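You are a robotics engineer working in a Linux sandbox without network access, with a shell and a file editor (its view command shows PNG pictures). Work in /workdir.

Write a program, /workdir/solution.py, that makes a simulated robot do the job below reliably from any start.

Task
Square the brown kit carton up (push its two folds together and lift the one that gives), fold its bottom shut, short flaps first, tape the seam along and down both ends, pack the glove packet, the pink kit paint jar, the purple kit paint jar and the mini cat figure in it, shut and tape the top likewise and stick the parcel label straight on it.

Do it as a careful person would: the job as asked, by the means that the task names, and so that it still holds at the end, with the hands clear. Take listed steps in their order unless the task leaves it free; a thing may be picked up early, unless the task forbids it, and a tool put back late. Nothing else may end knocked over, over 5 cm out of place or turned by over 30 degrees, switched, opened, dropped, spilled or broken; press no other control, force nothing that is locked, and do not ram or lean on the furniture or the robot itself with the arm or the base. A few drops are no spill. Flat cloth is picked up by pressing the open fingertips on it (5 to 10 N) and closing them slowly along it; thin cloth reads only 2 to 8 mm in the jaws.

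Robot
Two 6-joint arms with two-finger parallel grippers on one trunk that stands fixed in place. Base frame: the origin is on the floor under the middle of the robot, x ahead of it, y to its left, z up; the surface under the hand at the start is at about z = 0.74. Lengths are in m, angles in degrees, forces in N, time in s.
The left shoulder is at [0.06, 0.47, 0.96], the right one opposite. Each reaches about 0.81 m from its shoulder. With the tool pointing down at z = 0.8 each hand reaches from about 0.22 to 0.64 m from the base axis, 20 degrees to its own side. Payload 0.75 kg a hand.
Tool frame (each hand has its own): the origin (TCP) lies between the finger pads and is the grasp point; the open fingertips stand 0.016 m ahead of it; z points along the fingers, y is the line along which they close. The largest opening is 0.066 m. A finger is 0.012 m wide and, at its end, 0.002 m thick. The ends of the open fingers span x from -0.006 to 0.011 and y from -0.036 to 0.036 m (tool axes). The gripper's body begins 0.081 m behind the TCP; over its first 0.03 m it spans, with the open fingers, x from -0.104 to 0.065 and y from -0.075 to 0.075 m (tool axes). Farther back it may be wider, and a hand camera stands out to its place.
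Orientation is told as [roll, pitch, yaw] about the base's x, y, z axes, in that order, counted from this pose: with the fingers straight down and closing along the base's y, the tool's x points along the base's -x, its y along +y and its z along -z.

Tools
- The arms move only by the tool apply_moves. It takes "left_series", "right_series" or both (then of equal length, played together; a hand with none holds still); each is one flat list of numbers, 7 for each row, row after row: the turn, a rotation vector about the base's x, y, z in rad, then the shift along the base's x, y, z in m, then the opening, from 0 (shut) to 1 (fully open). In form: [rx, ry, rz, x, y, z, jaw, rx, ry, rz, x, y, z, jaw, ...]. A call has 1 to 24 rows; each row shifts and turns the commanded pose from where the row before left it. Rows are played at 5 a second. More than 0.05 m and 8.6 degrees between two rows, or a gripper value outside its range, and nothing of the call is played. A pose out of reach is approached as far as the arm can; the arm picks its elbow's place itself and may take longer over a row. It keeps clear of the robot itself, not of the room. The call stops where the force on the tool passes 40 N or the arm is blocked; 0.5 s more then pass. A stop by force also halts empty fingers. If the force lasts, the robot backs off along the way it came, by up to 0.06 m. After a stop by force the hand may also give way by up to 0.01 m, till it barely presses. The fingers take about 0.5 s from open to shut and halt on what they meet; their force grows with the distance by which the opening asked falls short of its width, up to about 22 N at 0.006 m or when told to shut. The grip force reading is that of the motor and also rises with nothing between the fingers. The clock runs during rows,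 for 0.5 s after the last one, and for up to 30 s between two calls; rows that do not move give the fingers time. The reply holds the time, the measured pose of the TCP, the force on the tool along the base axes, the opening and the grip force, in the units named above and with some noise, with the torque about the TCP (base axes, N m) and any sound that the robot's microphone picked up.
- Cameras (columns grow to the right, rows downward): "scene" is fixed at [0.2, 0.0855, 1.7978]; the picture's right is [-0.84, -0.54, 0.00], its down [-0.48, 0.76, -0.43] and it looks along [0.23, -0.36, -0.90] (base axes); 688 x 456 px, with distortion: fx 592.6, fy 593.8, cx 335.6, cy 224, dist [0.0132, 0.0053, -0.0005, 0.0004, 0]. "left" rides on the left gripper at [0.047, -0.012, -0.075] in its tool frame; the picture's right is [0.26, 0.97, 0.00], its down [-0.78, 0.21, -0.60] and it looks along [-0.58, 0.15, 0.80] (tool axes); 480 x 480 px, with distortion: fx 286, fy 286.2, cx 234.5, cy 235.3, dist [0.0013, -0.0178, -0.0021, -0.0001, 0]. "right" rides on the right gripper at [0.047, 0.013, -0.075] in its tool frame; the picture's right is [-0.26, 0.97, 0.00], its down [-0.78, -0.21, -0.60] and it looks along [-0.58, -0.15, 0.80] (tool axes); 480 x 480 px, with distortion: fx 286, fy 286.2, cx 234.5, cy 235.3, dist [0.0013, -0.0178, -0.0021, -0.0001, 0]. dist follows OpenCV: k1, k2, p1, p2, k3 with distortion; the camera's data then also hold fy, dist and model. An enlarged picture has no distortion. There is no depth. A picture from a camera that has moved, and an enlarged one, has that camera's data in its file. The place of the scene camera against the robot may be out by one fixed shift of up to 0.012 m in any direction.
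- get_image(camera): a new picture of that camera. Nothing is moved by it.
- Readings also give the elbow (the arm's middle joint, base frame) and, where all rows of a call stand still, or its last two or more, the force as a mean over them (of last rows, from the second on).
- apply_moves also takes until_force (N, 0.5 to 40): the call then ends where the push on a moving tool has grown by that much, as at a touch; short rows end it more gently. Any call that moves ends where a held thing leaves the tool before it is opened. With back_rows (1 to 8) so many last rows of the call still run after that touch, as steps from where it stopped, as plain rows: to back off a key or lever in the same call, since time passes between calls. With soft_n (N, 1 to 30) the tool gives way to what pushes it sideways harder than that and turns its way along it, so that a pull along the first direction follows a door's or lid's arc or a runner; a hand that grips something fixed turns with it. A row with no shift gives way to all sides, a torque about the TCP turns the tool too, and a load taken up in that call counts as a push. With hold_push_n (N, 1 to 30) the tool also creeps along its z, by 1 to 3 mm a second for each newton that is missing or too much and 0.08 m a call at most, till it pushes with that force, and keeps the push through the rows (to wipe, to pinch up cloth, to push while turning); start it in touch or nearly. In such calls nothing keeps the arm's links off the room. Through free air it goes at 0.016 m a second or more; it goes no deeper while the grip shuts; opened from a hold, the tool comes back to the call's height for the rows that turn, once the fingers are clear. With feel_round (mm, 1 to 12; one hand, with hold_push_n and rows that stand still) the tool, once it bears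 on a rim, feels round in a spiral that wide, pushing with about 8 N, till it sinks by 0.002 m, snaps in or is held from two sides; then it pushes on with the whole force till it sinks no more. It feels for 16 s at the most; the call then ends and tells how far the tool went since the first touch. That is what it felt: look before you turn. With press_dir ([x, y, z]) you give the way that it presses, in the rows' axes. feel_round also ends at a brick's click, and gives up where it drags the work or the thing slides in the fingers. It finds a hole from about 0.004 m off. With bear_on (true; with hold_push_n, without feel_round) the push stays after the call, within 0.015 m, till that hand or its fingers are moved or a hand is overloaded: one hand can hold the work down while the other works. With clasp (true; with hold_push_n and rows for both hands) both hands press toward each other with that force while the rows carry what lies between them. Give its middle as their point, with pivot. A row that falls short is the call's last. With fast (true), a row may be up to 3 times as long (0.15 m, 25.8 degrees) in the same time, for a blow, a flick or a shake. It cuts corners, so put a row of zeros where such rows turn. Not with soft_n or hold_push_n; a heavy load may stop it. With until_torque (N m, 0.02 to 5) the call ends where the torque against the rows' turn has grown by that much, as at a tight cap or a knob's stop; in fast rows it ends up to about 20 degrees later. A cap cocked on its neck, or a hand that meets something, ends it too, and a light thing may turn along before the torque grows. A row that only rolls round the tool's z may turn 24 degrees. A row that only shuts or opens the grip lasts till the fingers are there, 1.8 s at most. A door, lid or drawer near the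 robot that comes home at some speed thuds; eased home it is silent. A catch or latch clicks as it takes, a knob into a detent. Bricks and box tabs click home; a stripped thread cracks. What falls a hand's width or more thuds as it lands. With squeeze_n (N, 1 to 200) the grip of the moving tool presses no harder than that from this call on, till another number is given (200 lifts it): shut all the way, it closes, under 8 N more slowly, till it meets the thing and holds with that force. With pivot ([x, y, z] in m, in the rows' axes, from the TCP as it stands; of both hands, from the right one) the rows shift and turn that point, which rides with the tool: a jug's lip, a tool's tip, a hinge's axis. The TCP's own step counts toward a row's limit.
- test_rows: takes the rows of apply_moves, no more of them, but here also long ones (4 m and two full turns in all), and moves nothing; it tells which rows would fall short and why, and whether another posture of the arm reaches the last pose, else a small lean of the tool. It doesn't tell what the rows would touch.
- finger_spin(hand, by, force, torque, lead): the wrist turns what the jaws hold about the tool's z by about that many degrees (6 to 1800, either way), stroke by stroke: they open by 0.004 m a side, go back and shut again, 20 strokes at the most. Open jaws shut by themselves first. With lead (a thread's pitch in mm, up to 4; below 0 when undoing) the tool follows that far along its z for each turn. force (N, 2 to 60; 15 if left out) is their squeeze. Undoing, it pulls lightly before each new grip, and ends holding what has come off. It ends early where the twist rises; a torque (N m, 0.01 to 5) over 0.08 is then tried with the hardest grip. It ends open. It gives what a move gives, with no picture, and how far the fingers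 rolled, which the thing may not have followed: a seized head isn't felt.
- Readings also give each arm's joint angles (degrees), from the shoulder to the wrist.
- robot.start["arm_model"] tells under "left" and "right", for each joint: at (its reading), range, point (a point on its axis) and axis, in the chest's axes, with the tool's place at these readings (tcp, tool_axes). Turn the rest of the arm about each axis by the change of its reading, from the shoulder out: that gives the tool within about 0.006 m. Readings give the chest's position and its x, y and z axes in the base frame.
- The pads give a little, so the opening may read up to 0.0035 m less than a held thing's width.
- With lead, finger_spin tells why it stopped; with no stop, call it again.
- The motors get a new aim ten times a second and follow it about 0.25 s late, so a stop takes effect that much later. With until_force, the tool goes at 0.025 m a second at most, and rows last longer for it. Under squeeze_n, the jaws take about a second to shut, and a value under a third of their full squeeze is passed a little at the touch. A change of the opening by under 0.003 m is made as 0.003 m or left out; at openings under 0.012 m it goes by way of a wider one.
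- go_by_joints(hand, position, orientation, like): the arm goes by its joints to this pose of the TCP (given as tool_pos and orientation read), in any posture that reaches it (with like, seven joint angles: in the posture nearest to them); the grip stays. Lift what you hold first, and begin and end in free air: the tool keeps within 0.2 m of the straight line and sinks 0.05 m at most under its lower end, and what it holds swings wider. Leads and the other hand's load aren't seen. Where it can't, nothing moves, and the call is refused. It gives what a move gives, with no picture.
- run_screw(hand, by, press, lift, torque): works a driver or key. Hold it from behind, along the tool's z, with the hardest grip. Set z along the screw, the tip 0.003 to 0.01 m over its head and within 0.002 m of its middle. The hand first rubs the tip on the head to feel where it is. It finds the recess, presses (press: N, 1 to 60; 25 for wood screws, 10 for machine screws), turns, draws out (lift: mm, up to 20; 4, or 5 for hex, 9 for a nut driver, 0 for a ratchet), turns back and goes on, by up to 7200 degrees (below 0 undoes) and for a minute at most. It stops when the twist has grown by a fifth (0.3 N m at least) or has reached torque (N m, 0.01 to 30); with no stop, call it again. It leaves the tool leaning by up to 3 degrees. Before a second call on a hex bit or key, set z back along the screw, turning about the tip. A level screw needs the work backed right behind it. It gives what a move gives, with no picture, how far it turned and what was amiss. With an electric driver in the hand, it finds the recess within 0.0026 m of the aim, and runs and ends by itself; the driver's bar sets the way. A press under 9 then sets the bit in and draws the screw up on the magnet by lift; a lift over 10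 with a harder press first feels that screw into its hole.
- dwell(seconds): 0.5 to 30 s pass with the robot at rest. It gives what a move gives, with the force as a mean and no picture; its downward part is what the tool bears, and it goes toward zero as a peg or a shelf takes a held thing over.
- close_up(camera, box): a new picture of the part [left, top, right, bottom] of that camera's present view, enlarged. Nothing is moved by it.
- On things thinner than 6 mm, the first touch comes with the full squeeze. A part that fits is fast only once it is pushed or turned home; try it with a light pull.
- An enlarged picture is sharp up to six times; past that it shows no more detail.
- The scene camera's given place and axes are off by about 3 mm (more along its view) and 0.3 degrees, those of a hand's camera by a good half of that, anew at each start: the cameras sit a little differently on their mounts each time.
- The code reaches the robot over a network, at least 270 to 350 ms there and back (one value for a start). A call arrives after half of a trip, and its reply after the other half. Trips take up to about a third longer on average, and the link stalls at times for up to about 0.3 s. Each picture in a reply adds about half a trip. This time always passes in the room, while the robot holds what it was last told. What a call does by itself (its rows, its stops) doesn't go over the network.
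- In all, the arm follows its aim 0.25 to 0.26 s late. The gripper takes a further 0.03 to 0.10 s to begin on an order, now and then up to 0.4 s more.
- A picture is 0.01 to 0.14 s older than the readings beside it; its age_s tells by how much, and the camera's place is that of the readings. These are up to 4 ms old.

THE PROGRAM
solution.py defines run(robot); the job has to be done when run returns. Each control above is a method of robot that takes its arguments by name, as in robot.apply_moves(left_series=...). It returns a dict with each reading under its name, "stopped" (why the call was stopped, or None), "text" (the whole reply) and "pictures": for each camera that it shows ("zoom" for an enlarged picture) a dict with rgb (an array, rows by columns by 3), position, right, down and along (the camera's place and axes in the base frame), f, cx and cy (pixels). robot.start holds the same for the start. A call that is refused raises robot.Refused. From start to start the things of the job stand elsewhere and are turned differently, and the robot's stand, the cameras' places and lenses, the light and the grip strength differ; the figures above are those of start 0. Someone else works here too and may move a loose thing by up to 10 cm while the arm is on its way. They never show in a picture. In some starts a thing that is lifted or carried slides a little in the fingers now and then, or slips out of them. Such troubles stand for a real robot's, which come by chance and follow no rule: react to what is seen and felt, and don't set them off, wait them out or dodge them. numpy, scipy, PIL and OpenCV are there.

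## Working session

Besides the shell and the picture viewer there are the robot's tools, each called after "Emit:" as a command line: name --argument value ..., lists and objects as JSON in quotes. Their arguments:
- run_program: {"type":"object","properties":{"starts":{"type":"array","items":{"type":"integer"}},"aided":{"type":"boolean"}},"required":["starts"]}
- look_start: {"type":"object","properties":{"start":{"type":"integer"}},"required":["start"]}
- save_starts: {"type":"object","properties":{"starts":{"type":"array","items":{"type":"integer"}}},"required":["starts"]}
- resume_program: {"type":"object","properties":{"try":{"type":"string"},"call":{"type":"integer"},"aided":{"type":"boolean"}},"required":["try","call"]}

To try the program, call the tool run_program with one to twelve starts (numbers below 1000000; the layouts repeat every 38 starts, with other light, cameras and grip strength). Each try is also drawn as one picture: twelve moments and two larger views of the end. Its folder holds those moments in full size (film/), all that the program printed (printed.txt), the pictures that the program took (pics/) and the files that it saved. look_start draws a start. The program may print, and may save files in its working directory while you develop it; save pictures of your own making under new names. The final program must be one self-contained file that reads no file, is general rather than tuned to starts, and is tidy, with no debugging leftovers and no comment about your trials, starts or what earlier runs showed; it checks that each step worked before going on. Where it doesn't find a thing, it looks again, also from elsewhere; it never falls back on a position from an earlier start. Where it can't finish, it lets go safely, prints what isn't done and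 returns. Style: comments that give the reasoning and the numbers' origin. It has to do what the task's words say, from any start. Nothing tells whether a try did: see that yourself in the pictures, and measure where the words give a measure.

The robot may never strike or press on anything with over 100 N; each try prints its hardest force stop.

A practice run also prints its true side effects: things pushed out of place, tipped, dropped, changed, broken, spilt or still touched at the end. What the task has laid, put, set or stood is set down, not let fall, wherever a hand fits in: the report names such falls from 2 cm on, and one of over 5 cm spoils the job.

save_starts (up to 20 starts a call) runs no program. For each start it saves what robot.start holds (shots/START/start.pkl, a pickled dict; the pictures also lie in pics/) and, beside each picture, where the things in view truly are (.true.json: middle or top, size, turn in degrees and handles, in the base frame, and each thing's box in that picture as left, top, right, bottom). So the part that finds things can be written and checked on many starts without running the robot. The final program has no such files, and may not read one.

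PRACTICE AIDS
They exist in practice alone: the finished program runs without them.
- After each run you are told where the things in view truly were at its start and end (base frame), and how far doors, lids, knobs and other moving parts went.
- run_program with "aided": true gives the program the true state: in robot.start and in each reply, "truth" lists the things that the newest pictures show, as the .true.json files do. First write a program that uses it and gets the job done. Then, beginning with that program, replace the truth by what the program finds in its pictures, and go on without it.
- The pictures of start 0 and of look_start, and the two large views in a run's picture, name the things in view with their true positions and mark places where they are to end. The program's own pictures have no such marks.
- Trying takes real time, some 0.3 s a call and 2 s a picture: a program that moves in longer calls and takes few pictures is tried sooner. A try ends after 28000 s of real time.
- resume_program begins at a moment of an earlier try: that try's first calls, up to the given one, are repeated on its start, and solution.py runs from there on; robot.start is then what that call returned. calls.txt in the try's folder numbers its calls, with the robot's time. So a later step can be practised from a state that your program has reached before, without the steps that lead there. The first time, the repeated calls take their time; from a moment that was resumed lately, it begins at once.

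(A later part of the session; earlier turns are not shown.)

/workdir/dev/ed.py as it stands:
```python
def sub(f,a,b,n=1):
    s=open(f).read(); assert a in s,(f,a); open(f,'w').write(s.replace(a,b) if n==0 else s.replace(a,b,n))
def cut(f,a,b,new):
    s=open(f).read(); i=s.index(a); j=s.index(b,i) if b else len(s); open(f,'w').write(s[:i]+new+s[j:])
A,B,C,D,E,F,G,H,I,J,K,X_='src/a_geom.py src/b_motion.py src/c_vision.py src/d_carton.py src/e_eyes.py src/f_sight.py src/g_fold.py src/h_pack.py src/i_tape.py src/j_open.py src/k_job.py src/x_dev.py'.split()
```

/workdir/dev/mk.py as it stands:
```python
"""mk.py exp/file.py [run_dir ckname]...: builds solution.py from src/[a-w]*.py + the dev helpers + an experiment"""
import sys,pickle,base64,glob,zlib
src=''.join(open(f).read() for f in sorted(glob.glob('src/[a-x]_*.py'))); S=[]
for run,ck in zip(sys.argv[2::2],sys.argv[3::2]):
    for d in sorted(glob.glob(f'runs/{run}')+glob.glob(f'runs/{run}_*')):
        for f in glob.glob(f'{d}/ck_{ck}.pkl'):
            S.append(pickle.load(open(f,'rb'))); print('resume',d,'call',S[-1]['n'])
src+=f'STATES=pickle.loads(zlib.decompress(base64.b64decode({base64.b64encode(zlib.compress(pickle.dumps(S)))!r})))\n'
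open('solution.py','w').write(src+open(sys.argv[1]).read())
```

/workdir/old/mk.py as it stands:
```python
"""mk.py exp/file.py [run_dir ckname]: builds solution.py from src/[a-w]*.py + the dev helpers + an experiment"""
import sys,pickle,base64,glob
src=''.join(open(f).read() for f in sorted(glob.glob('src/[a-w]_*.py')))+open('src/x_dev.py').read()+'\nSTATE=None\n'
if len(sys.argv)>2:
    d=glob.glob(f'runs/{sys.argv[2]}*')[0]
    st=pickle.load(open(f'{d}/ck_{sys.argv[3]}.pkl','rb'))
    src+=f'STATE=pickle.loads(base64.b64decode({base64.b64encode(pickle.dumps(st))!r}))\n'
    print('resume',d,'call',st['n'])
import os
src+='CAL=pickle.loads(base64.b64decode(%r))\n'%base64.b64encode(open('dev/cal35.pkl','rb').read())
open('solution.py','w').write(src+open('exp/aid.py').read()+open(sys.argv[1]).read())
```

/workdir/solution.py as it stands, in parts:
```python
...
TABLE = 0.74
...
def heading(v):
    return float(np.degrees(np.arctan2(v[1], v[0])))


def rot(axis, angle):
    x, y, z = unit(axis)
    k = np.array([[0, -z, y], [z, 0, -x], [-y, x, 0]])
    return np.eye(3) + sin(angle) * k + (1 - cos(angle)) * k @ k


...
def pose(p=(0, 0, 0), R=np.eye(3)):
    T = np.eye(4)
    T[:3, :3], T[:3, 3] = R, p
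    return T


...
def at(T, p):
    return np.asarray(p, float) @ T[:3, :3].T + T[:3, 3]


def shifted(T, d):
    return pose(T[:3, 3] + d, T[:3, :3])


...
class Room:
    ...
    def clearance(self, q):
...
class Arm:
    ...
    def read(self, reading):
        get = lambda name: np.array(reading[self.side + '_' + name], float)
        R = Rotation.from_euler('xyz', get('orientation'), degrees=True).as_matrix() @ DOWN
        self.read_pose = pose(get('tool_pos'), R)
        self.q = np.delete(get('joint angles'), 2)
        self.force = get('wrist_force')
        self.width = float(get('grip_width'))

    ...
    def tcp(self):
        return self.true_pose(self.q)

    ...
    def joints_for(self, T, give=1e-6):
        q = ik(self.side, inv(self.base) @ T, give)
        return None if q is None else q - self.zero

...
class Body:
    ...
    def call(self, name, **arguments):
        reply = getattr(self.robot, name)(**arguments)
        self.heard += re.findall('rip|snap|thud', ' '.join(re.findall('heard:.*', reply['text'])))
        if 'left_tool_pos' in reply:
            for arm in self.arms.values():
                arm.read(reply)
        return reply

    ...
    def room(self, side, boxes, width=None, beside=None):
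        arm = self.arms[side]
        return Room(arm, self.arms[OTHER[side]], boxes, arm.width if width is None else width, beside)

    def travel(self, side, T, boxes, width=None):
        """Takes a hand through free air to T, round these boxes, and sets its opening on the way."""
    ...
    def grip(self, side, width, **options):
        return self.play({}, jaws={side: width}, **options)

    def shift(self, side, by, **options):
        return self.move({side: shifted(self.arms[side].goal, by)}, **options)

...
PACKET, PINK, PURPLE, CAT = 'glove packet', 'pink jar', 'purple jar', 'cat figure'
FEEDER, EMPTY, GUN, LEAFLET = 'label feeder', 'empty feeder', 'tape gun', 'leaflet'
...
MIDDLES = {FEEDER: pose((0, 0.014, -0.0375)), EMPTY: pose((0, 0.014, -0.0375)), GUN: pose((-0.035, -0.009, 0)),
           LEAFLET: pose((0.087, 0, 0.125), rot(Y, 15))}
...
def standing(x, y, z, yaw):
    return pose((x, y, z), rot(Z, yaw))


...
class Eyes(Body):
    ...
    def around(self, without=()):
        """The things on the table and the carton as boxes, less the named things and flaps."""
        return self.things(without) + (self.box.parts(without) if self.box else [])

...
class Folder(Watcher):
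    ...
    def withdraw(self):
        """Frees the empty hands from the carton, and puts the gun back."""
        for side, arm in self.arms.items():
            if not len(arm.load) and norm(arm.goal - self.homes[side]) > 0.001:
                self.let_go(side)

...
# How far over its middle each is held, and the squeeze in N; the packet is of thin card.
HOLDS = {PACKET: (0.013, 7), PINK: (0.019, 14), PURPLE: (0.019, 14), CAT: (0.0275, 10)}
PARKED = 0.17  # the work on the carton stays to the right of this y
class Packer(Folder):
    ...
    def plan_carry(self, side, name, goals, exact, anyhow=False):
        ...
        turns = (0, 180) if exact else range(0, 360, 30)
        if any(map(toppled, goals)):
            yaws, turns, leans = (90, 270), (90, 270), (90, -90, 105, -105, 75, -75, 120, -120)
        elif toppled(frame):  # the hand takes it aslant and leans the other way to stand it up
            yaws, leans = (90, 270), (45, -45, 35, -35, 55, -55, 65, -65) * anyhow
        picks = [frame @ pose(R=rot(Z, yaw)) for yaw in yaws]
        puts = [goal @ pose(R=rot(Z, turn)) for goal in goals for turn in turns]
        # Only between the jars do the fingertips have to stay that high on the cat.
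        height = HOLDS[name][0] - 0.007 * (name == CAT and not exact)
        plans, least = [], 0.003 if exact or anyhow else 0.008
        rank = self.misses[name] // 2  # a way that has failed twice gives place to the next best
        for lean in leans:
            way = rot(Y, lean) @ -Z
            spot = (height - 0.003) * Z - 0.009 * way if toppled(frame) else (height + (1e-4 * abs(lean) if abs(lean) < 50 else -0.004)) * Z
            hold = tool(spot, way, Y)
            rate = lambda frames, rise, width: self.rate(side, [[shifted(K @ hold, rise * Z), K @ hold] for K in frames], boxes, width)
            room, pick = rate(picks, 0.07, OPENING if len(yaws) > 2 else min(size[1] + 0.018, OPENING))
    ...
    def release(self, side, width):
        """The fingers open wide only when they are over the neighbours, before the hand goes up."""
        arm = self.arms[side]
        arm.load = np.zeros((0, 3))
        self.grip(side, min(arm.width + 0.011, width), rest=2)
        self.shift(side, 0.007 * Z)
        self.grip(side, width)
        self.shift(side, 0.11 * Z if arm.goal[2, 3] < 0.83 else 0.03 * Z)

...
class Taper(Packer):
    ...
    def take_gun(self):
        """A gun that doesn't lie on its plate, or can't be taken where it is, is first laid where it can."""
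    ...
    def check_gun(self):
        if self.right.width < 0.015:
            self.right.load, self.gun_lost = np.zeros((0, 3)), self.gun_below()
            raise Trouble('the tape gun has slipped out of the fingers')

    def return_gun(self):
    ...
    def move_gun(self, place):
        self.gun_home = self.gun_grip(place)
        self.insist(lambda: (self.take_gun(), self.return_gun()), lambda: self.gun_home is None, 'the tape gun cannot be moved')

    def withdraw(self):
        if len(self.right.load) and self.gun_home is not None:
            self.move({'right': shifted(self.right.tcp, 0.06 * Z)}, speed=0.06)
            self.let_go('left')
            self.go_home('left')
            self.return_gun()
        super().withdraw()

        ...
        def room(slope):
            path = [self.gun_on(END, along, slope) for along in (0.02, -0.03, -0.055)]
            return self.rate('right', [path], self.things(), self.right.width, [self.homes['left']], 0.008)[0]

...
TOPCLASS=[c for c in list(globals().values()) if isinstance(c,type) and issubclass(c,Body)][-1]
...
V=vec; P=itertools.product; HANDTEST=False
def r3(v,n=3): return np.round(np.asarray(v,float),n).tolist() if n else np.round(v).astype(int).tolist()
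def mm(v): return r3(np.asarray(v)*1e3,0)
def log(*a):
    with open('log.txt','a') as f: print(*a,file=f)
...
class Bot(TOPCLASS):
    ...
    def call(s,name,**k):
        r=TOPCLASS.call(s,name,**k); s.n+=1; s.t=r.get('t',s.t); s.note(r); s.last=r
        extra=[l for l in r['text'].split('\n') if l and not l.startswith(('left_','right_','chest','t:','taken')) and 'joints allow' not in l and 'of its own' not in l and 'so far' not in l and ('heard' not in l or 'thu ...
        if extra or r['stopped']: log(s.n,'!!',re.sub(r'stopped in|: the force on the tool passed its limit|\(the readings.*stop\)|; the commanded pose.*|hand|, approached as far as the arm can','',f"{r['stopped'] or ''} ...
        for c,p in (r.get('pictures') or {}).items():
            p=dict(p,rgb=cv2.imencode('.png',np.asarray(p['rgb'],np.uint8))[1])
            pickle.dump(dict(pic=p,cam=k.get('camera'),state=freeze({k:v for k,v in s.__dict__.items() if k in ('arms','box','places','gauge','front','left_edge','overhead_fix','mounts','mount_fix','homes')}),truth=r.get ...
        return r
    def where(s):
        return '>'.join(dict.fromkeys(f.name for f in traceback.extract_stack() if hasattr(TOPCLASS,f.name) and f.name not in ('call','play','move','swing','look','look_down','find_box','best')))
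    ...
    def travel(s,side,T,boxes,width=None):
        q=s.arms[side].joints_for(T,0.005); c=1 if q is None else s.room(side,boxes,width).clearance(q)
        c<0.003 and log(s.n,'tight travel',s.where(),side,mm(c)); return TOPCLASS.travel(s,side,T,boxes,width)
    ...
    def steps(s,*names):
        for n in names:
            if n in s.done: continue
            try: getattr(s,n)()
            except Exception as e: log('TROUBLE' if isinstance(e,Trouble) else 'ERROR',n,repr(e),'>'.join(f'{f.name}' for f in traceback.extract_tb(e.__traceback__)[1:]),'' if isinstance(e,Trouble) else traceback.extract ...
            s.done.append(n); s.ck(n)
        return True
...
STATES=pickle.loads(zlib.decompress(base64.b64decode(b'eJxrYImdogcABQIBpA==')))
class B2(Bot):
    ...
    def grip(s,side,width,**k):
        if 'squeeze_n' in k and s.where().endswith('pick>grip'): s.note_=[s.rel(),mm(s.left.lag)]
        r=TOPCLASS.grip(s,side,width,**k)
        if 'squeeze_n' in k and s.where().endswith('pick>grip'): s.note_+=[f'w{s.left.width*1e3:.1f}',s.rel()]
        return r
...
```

```bash
cd /workdir && tail -25 runs/135_start5/calls.txt | cut -c1-260; tail -12 runs/135_start5/log.txt | cut -c1-200; tail -12 runs/135_start33/log.txt | cut -c1-200; sed -n 1,298p src/b_motion.py
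```

```text
245 427.6 s apply_moves
246 429.1 s apply_moves
247 430.9 s apply_moves
248 432.3 s apply_moves
249 437.8 s apply_moves
250 438.8 s apply_moves
251 440.6 s apply_moves
252 441.9 s apply_moves
253 443.4 s apply_moves
254 445.2 s apply_moves
255 446.8 s apply_moves
256 448.8 s apply_moves
257 450.4 s apply_moves
258 451.9 s apply_moves
259 453.1 s apply_moves
260 454.1 s go_by_joints
261 458.2 s apply_moves
262 459.4 s apply_moves
263 460.6 s apply_moves
264 462.6 s apply_moves
265 463.6 s apply_moves
266 465.2 s apply_moves
267 466.7 s apply_moves
268 467.9 s apply_moves
269 469.3 s apply_moves
211 PICK (0.0245, 10) [452, 234] 90 True ([3, -1, 25], 0) [-1, 0, -1] w30.3 ([4, 1, 24], 0) w30.3 ([4, 0, 24], 1)
232 PICK (0.0275, 10) [450, 314] 168 True ([-2, -2, 27], 0) [0, 1, -2] w30.3 ([-3, 0, 27], 2) w30.3 ([-2, 1, 27], 2)
249 !!  ["right  out of reach: row 20 (row 20: the arm would meet the robot's body; short by 0.007 m and 5.0 degrees)"] travel
252 !!  row 2 (right ) at 60 N  ( on the robot's body) shift
255 !!  ['the right upper arm leant on something, up to 17 N'] grip
255 DROP -1 [498, -250, 815] 59
256 !!  ['the right upper arm leant on something, up to 19 N'] withdraw
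257 !!  ['the right upper arm leant on something, up to 12 N'] withdraw>let_go
258 !!  ['the right upper arm leant on something, up to 10 N'] withdraw>let_go>back_off
259 !!  ['the right upper arm leant on something, up to 10 N'] withdraw>go_home>travel
260 !!  ['the right upper arm leant on something, up to 10 N'] withdraw>go_home>jump
261 !!  ['the right upper arm leant on something, up to 10 N'] withdraw>return_gun>travel
trouble the tape gun has slipped out of the fingers (b.gun_home); log(b.n,'BACK')
    ~~~~~~~~~~^^
  File "solution.py", line 2049, in withdraw
    self.return_gun()
    ~~~~~~~~~~~~~~~^^
  File "solution.py", line 2031, in return_gun
    self.check_gun()
    ~~~~~~~~~~~~~~^^
  File "solution.py", line 2026, in check_gun
    raise Trouble('the tape gun has slipped out of the fingers')
<run_path>.Trouble: the tape gun has slipped out of the fingers

# ---------------------------------------------------------------- moving
# A soft joint rests short of its command by its friction and sags under the arm's weight.
# Both are added to the command beforehand. The figures, in degrees, are fits of commanded
# against read joint angles; the sag's are per metre of lever of the elbow, wrist and TCP.

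FRICTION = vec(0.2, 1.03, 0.48, 0.32, 0.26, 0.27)
SAG = np.array([[0, 0, 0], [1.66, 0.88, 1.53], [0, 1.55, -0.48], [0, 0, 3.25], [0, 0, 0.9], [0, 0, 0]])
OPENING = 0.066
HOME = {'left': tool((0.28, 0.27, 1.03), -Z, rot(Z, -30) @ Y), 'right': tool((0.28, -0.42, 1.03), -Z, Y)}


class Arm:
    def __init__(self, side, reading):
        self.side = side
        self.zero = np.zeros(6)  # true minus read joint angles
        self.base = np.eye(4)  # takes the shoulder from its nominal place to its true one
        self.bias = np.zeros(6)  # tracking error that friction and sag don't explain
        self.way = np.zeros(6)  # the way each joint last moved, -1 to 1
        self.jaw = 1.0
        self.load = np.zeros((0, 3))  # points on what the hand holds, in the tool's frame
        self.lost = False  # whether the robot's own aim is known only roughly
        self.read(reading)
        self.restart()

    def read(self, reading):
        get = lambda name: np.array(reading[self.side + '_' + name], float)
        R = Rotation.from_euler('xyz', get('orientation'), degrees=True).as_matrix() @ DOWN
        self.read_pose = pose(get('tool_pos'), R)
        self.q = np.delete(get('joint angles'), 2)
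        self.force = get('wrist_force')
        self.width = float(get('grip_width'))

    def restart(self):
        """Takes the robot's own aim to lie where the tool is."""
        self.sent, self.aim = self.read_pose, self.q

    def true_pose(self, q):
        return self.base @ fk(self.side, q + self.zero)

    @property
    def tcp(self):
        return self.true_pose(self.q)

    @property
    def goal(self):
        return self.true_pose(self.aim)

    @property
    def lag(self):
        """How far the tool is held off its goal."""
        return self.tcp[:3, 3] - self.goal[:3, 3]

    @property
    def stiffness(self):
        """In N/m, for a push from below; the shoulder gives most, at about 150 N m/rad."""
        return 150 / norm((self.goal[:3, 3] - SHOULDER[self.side])[:2]) ** 2

    def joints_for(self, T, give=1e-6):
        q = ik(self.side, inv(self.base) @ T, give)
        return None if q is None else q - self.zero

    def sag(self, q):
        T, elbow, wrist, axes = links(self.side, q)
        pivots = np.array([SHOULDER[self.side]] * 2 + [elbow] + [wrist] * 3)
        levers = [-np.cross(axes, p - pivots)[:, 2] for p in (elbow, wrist, T[:3, 3])]
        return (SAG * np.transpose(levers)).sum(1)

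    def command(self, q):
        """The pose to ask for so that the joints go on from their last aim to q."""
        self.way = np.clip(self.way + (q - self.aim) / 0.15, -1, 1)
        self.aim = q
        return fk(self.side, q + FRICTION * self.way - self.sag(q) - self.bias)


class Body:
    regaining = False

    def __init__(self, robot):
        self.robot = robot
        self.heard = []
        self.arms = {side: Arm(side, robot.start) for side in HANDS}
        self.left, self.right = self.arms['left'], self.arms['right']

    def call(self, name, **arguments):
        reply = getattr(self.robot, name)(**arguments)
        self.heard += re.findall('rip|snap|thud', ' '.join(re.findall('heard:.*', reply['text'])))
        if 'left_tool_pos' in reply:
            for arm in self.arms.values():
                arm.read(reply)
        return reply

    def play(self, tracks, jaws=None, rest=0, **options):
        """Plays lists of joint angles, one row each, and tells whether they ran to their end."""
        for side, jaw in (jaws or {}).items():
            self.arms[side].jaw = float(np.clip(jaw / OPENING, 0, 1))
        arms = [self.arms[side] for side in HANDS if side in tracks or side in (jaws or {})]
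        count = max([len(track) for track in tracks.values()] + [1])
        rows = []
        for i in range(count):
            poses = [arm.command(tracks[arm.side][i]) if arm.side in tracks else arm.sent for arm in arms]
            steps = [np.r_[turn_between(arm.sent, T), T[:3, 3] - arm.sent[:3, 3]] for arm, T in zip(arms, poses)]
            parts = int(max(max(norm(s[:3]) / 0.148, norm(s[3:]) / 0.049) for s in steps)) + 1
            rows += [[s / parts for s in steps]] * parts
            for arm, T in zip(arms, poses):
                arm.sent = T
        rows += [[np.zeros(6)] * len(arms)] * rest
        for first in range(0, len(rows), 24):
            series = {arm.side + '_series': [float(a) for row in rows[first:first + 24] for a in (*row[k], arm.jaw)]
                      for k, arm in enumerate(arms)}
            reply = self.call('apply_moves', **series, **options)
            if reply['stopped'] or 'out of reach' in reply['text']:
                self.regain(arms, reply['stopped'] or '')
                return False
        return True

    def regain(self, moved, why):
        """A call that ends early puts the aims of both arms where the tools are, and a free tool
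        then sags below that. The arm that was at rest gets its old aim back."""
        aims = {arm.side: [arm.aim] for arm in self.arms.values() if arm not in moved}
        for arm in self.arms.values():
            arm.restart()
            arm.lost = True
            if arm.side + ' hand' not in why or 'held thing' in why:
                arm.sent = arm.command(arm.q)
        if aims and not self.regaining:
            self.regaining = True
            self.play(aims)
            self.regaining = False

    def move(self, paths, speed=0.15, turn=35, **options):
        """Moves the tools in step along straight lines through the poses of their paths."""
        paths = {side: [path] if isinstance(path, np.ndarray) else path for side, path in paths.items()}
        last = {side: self.arms[side].goal for side in paths}
        tracks = {side: [self.arms[side].aim] for side in paths}
        for poses in zip(*paths.values()):
            ends = dict(zip(paths, poses))
            seconds = max(max(norm(T[:3, 3] - last[side][:3, 3]) / speed,
                              np.degrees(norm(turn_between(last[side], T))) / turn) for side, T in ends.items())
            count = max(1, int(np.ceil(5 * seconds - 0.01)))
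            for side, T in ends.items():
                for i in range(count):
                    q = self.arms[side].joints_for(between(last[side], T, (i + 1) / count), 0.01)
                    if q is None or np.abs(q - tracks[side][-1]).max() > 60:
                        raise Trouble(f'the {side} hand cannot reach {np.round(T[:3, 3], 2)}')
                    tracks[side].append(q)
            last = ends
        return self.play({side: track[1:] for side, track in tracks.items()}, **options)

    def can_follow(self, side, poses):
        """Whether the hand gets through these nearby poses without its wrist having to swing round."""
        track = [self.arms[side].aim] + [self.arms[side].joints_for(T, 0.003) for T in poses]
        return all(q is not None for q in track) and np.abs(np.diff(track, axis=0)).max() < 55

    def swing(self, side, stations, **options):
        """Moves by straight lines in joint space."""
        track = [self.arms[side].aim]
        self.arms[side].bias = np.zeros(6)  # it holds for one posture only
        for q in stations:
            way = [fk(side, p) for p in np.linspace(track[-1], q, 9)]
            length = max(norm(B[:3, 3] - A[:3, 3]) / 0.042 for A, B in zip(way, way[1:]))
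            turn = max(norm(turn_between(A, B)) / 0.135 for A, B in zip(way, way[1:]))
            count = int(max(8 * length, 8 * turn, np.abs(q - track[-1]).max() / 10)) + 1
            track += list(np.linspace(track[-1], q, count + 1)[1:])
        return self.play({side: track[1:]}, **options)

    def room(self, side, boxes, width=None, beside=None):
        arm = self.arms[side]
        return Room(arm, self.arms[OTHER[side]], boxes, arm.width if width is None else width, beside)

    def travel(self, side, T, boxes, width=None):
        """Takes a hand through free air to T, round these boxes, and sets its opening on the way."""
        arm = self.arms[side]
        goal = arm.joints_for(T, 0.005)
        if goal is None:
            raise Trouble(f'the {side} hand cannot reach {np.round(T[:3, 3], 2)}')
        if width is not None and width < arm.width - 0.01:
            self.grip(side, width)
            if not width and arm.width > 0.0015 and self.grip(side, 0, rest=4) and arm.width > 0.0015:
                raise Trouble(f'the {side} hand has shut on something')
        stations = self.room(side, boxes, width).route(arm.aim, goal)
        return self.swing(side, stations, jaws=None if width is None else {side: width})

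    def rate(self, side, paths, boxes, width=0.0, beside=None, enough=0.03):
        """The room and reach left by the best of these paths, each a list of poses, and its index.
        The arm must also be able to aim 35 mm below the last pose, as it does to press."""
        arm, room = self.arms[side], self.room(side, boxes, width, beside)
        ranked = []
        for index, path in enumerate(paths):
            track = [arm.joints_for(T) for T in path + [shifted(path[-1], -0.035 * Z)]]
            if all(q is not None for q in track) and np.abs(np.diff(track, axis=0)).max() < 90:
                del track[-1]
                reach = min(slack(side, q + arm.zero) for q in track)
                # Among paths with equal room, those that are easily reached come first.
                bonus = 0.1 * min(reach, 0.06) - 2e-5 * np.abs(track[0] - arm.aim).sum()
                ranked.append((min(reach, enough), bonus, index, track))
        best, choice = -1, (-1, None)
        for score, bonus, index, track in sorted(ranked, key=lambda r: -r[0] - r[1]):
            for q in track[::-1]:
                if score + bonus > best:
                    score = min(score, room.clearance(q))
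            if score + bonus > best:
                best, choice = score + bonus, (score, index)
        return choice

    def best(self, side, make, options, boxes, width=0.0, beside=None, steps=()):
        """The option for which make gives the path with the most room. Where that is under 15 mm,
        the option's numbers are then varied by these steps for as long as it helps."""
        room, way = -1, None
        for _ in range(8):
            options = list(options)
            more, index = self.rate(side, [make(*option) for option in options], boxes, width, beside)
            if more < room + 0.0003:
                break
            room, way = more, options[index]
            options = [np.add(way, change) for change in product(*[{-step, 0, step} for step in steps]) if steps and room < 0.015]
        if room < 0:
            raise Trouble(f'the {side} hand has no room')
        return way

    def prefer(self, side, make, groups, *setting):
        """The best option from the first of these groups that leaves 8 mm, or else the most room."""
        groups = [list(group) for group in groups]
        group = max(groups, key=lambda group: self.rate(side, [make(*option) for option in group], *setting, enough=0.008)[0])
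        return self.best(side, make, group, *setting)

    def jump(self, side, q):
        """Goes by the robot's own planner, if that agrees; it also makes the aim known exactly."""
        arm = self.arms[side]
        before = arm.aim
        T = arm.command(q)
        angles = Rotation.from_matrix(T[:3, :3] @ DOWN).as_euler('xyz', degrees=True)
        try:
            self.call('go_by_joints', hand=side, position=T[:3, 3].tolist(), orientation=angles.tolist(),
                      like=np.insert(q, 2, 0).tolist())
        except self.robot.Refused:
            arm.aim = before
            return False
        arm.sent, arm.lost = T, False
        return True

    def settle(self, *sides, within=0.002, tries=3):
        """Takes out what is left of the tracking error. The tools have to be free of contact."""
        for _ in range(tries):
            arms = [self.arms[side] for side in sides]
            arms = [arm for arm in arms if norm(arm.lag) > within or norm(turn_between(arm.tcp, arm.goal)) > 0.02]
            if not arms:
                return
            for arm in arms:
                error = arm.q - arm.aim
                off = np.abs(error) > 0.12
                arm.bias = np.clip(arm.bias + off * error * np.where(error * arm.way < 0, 1, 0.7), -4, 4)
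                arm.way = np.where(off, -np.sign(error), arm.way)
            self.play({arm.side: [arm.aim] for arm in arms})

    def trace(self, paths, most=None, speed=0.05, give_up=np.inf):
        """Follows paths under a light load: each step adds what the tool fell short by in the
        one before, up to about 10 N, so that the force stays small where something is in the way."""
        extra = {side: np.zeros(3) for side in paths}
        for poses in zip(*paths.values()):
            free = self.move({side: shifted(T, extra[side]) for side, T in zip(paths, poses)}, speed=speed)
            if not free or max(norm(self.arms[side].lag) for side in paths) > give_up:
                return False
            for side, T in zip(paths, poses):
                extra[side] = extra[side] + 0.8 * (T[:3, 3] - self.arms[side].tcp[:3, 3])
                extra[side] *= min(1, (most or np.clip(10 / self.arms[side].stiffness, 0.012, 0.025)) / max(norm(extra[side]), 1e-9))
        return True

    def grip(self, side, width, **options):
        return self.play({}, jaws={side: width}, **options)

    def shift(self, side, by, **options):
        return self.move({side: shifted(self.arms[side].goal, by)}, **options)

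    def back_off(self, *sides, by=0.04, astride=False):
        """Goes up and back, which needs less reach than straight up, or else as the joints allow.
        Fingers that are astride something stay in its plane."""
        def end(arm):
            T = arm.goal
            up, back = Z - astride * T[2, 1] * T[:3, 1], -T[:3, 2]
            ends = [shifted(T, length * unit(way)) for length in (by, 0.7 * by, 0.4 * by) for way in (up + back, back, up)]
            return next((end for end in ends if arm.joints_for(end, 0.005) is not None), T)

        self.move({side: end(self.arms[side]) for side in sides}, speed=0.1)

    def lower(self, sides, force=3.5, most=0.045):
        """Goes down in small steps until each hand bears with about that force. Gives the least
        height that was reached; after a stop the robot may have backed off from there."""
        arms = [self.arms[side] for side in sides]
        wanted = {arm: arm.lag[2] + max(force / arm.stiffness, 0.002) for arm in arms}
        floor, least = {arm: arm.goal[2, 3] - most for arm in arms}, arms[0].tcp[2, 3]
        while arms:
            steps = {arm: np.clip(wanted[arm] - arm.lag[2] + 0.0005, 0.002, 0.012) for arm in arms}
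            free = self.move({arm.side: shifted(arm.goal, -steps[arm] * Z) for arm in arms}, speed=0.04)
            least = min(least, arms[0].tcp[2, 3])
            arms = [arm for arm in arms if free and arm.lag[2] < wanted[arm] and arm.goal[2, 3] > floor[arm]]
        return least
```

View /workdir/runs/135_start33/film.png

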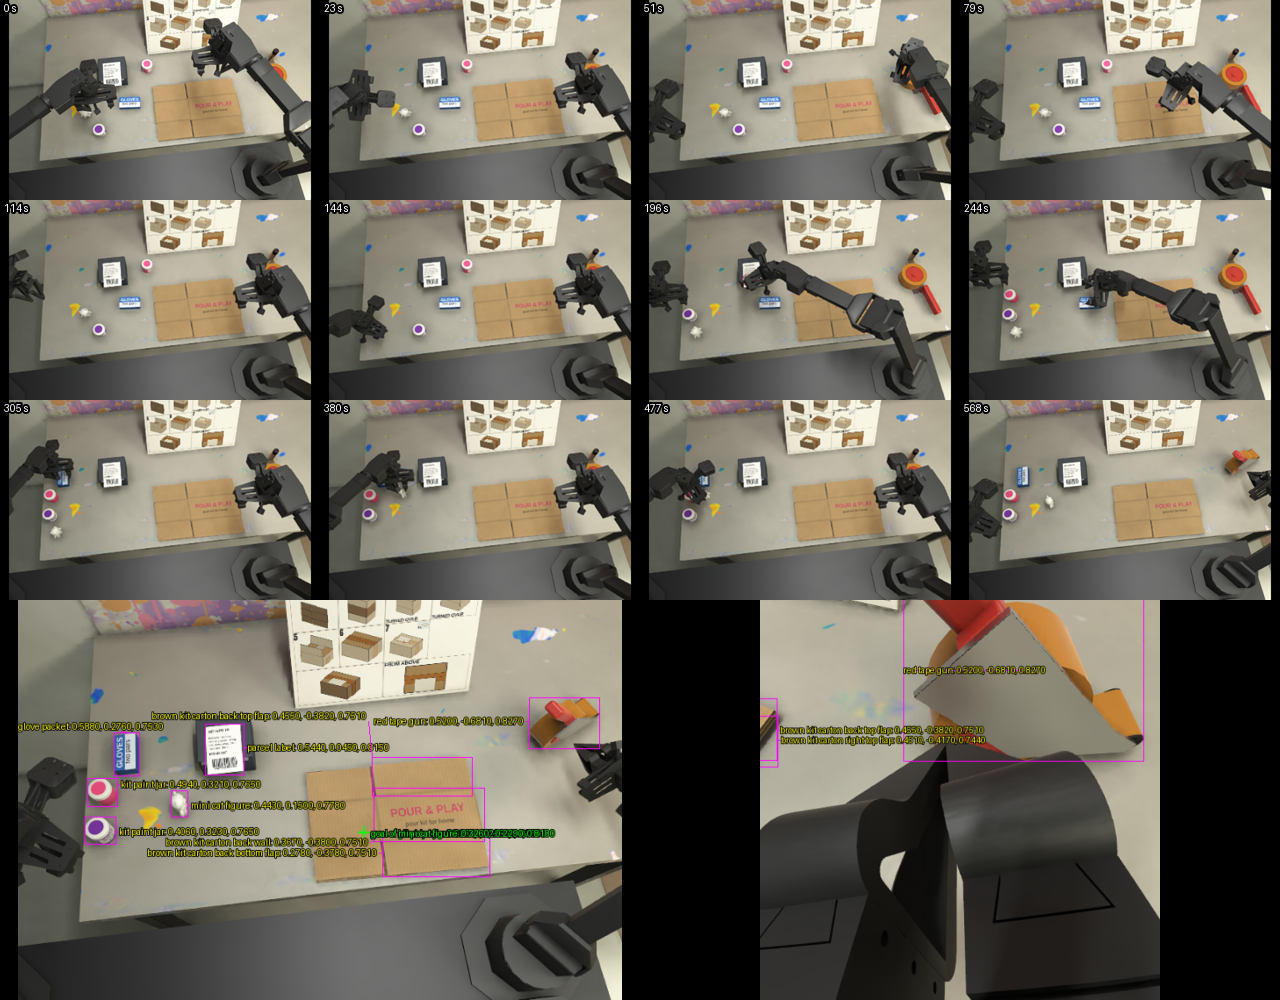

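```bash
cd /workdir && python3 - <<'EOF'
exec(open('dev/ed.py').read())
sub(H,"CAT: (0.0275, 10)}","CAT: (0.0245, 10)}")
sub(H,"height = HOLDS[name][0] - 0.007 * (name == CAT and not exact)","height = HOLDS[name][0] - 0.004 * (name == CAT and not exact)")
sub(H,"self.shift(side, 0.007 * Z)\n        self.grip(side, width)","self.shift(side, 0.01 * Z)\n        self.grip(side, width)")
EOF
cat > exp/h5.py <<'EOF'
class B2(Bot):
    def tr_(s,key):
        t=s.now.get(key); return t and (mm(at(s.gauge,V(*t['centre']))),t['yaw'],t['tilt'])
    def find_again(s,name):
        TOPCLASS.find_again(s,name); K=s.places[name]
        log(s.n,'AGAIN',name,mm((K@MIDDLES.get(name,np.eye(4)))[:3,3]),round(heading(K[:3,0])),r3(K[2,:3],1),'true',s.tr_({GUN:'red tape gun',CAT:'mini cat figure'}.get(name,'')))
    def lay_gun(s,g): log(s.n,'lay'); TOPCLASS.lay_gun(s,g)
    def turn_gun_over(s,g): log(s.n,'turnover'); TOPCLASS.turn_gun_over(s,g)
    def lift_gun(s): r=TOPCLASS.lift_gun(s); r is None and log(s.n,'lift failed'); return r
    def move(s,*a,**k):
        r=Bot.move(s,*a,**k); w=s.where()
        if 'lay_gun' in w and 'find_again' not in w and 'lower' not in w: s.call('get_image',camera='scene'); log(s.n,'  mv',r,mm(s.right.tcp[:3,3]),r3(s.right.tcp[:3,2],1),mm(s.right.lag),f'{s.right.width*1e3:.1f}',s.tr_('red tape gun'))
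        return r
def run(robot):
    b=B2(robot,STATES); b.steps('survey'); rng=np.random.default_rng(int(abs(robot.start['left_tool_pos'][0])*1e5))
    for sign in (-1,1,rng.choice([1,-1])):
      try:
        b.take_gun()
        for _ in range(400):
            K=standing(rng.uniform(0.45,0.6),rng.uniform(-0.58,-0.42),TABLE+rng.uniform(0.08,0.13),rng.uniform(0,130))@pose(R=rot(Y,rng.uniform(-5,20))@rot(X,90*sign))
            T=K@b.hold; T2=shifted(T,0.07*K[:3,2]); qs=[b.right.joints_for(t) for t in (T,T2)]
            if all(q is not None for q in qs) and np.abs(qs[0]-qs[1]).max()<40 and b.room('right',b.around()).clearance(qs[0])>0.01: break
        else: log('no drop pose'); b.return_gun(); continue
        b.travel('right',T,b.around()); b.grip('right',0.066,rest=1); b.move({'right':T2},speed=0.25); b.shift('right',0.05*Z); b.grip('right',0,rest=3); log(b.n,'DROP',sign,mm(K[:3,3]),round(heading(K[:3,0])),b.right.width)
        with suppress(Trouble): b.check_gun()
        b.withdraw()
        if b.gun_home is not None: b.move_gun(b.gun_home); log(b.n,'BACK')
      except Trouble as e: log('trouble',e,traceback.format_exc()[-400:]); break
EOF
python3 dev/mk.py exp/h5.py && python3 -m pyflakes solution.py | head
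```

```text
python3.13: No module named pyflakes
```

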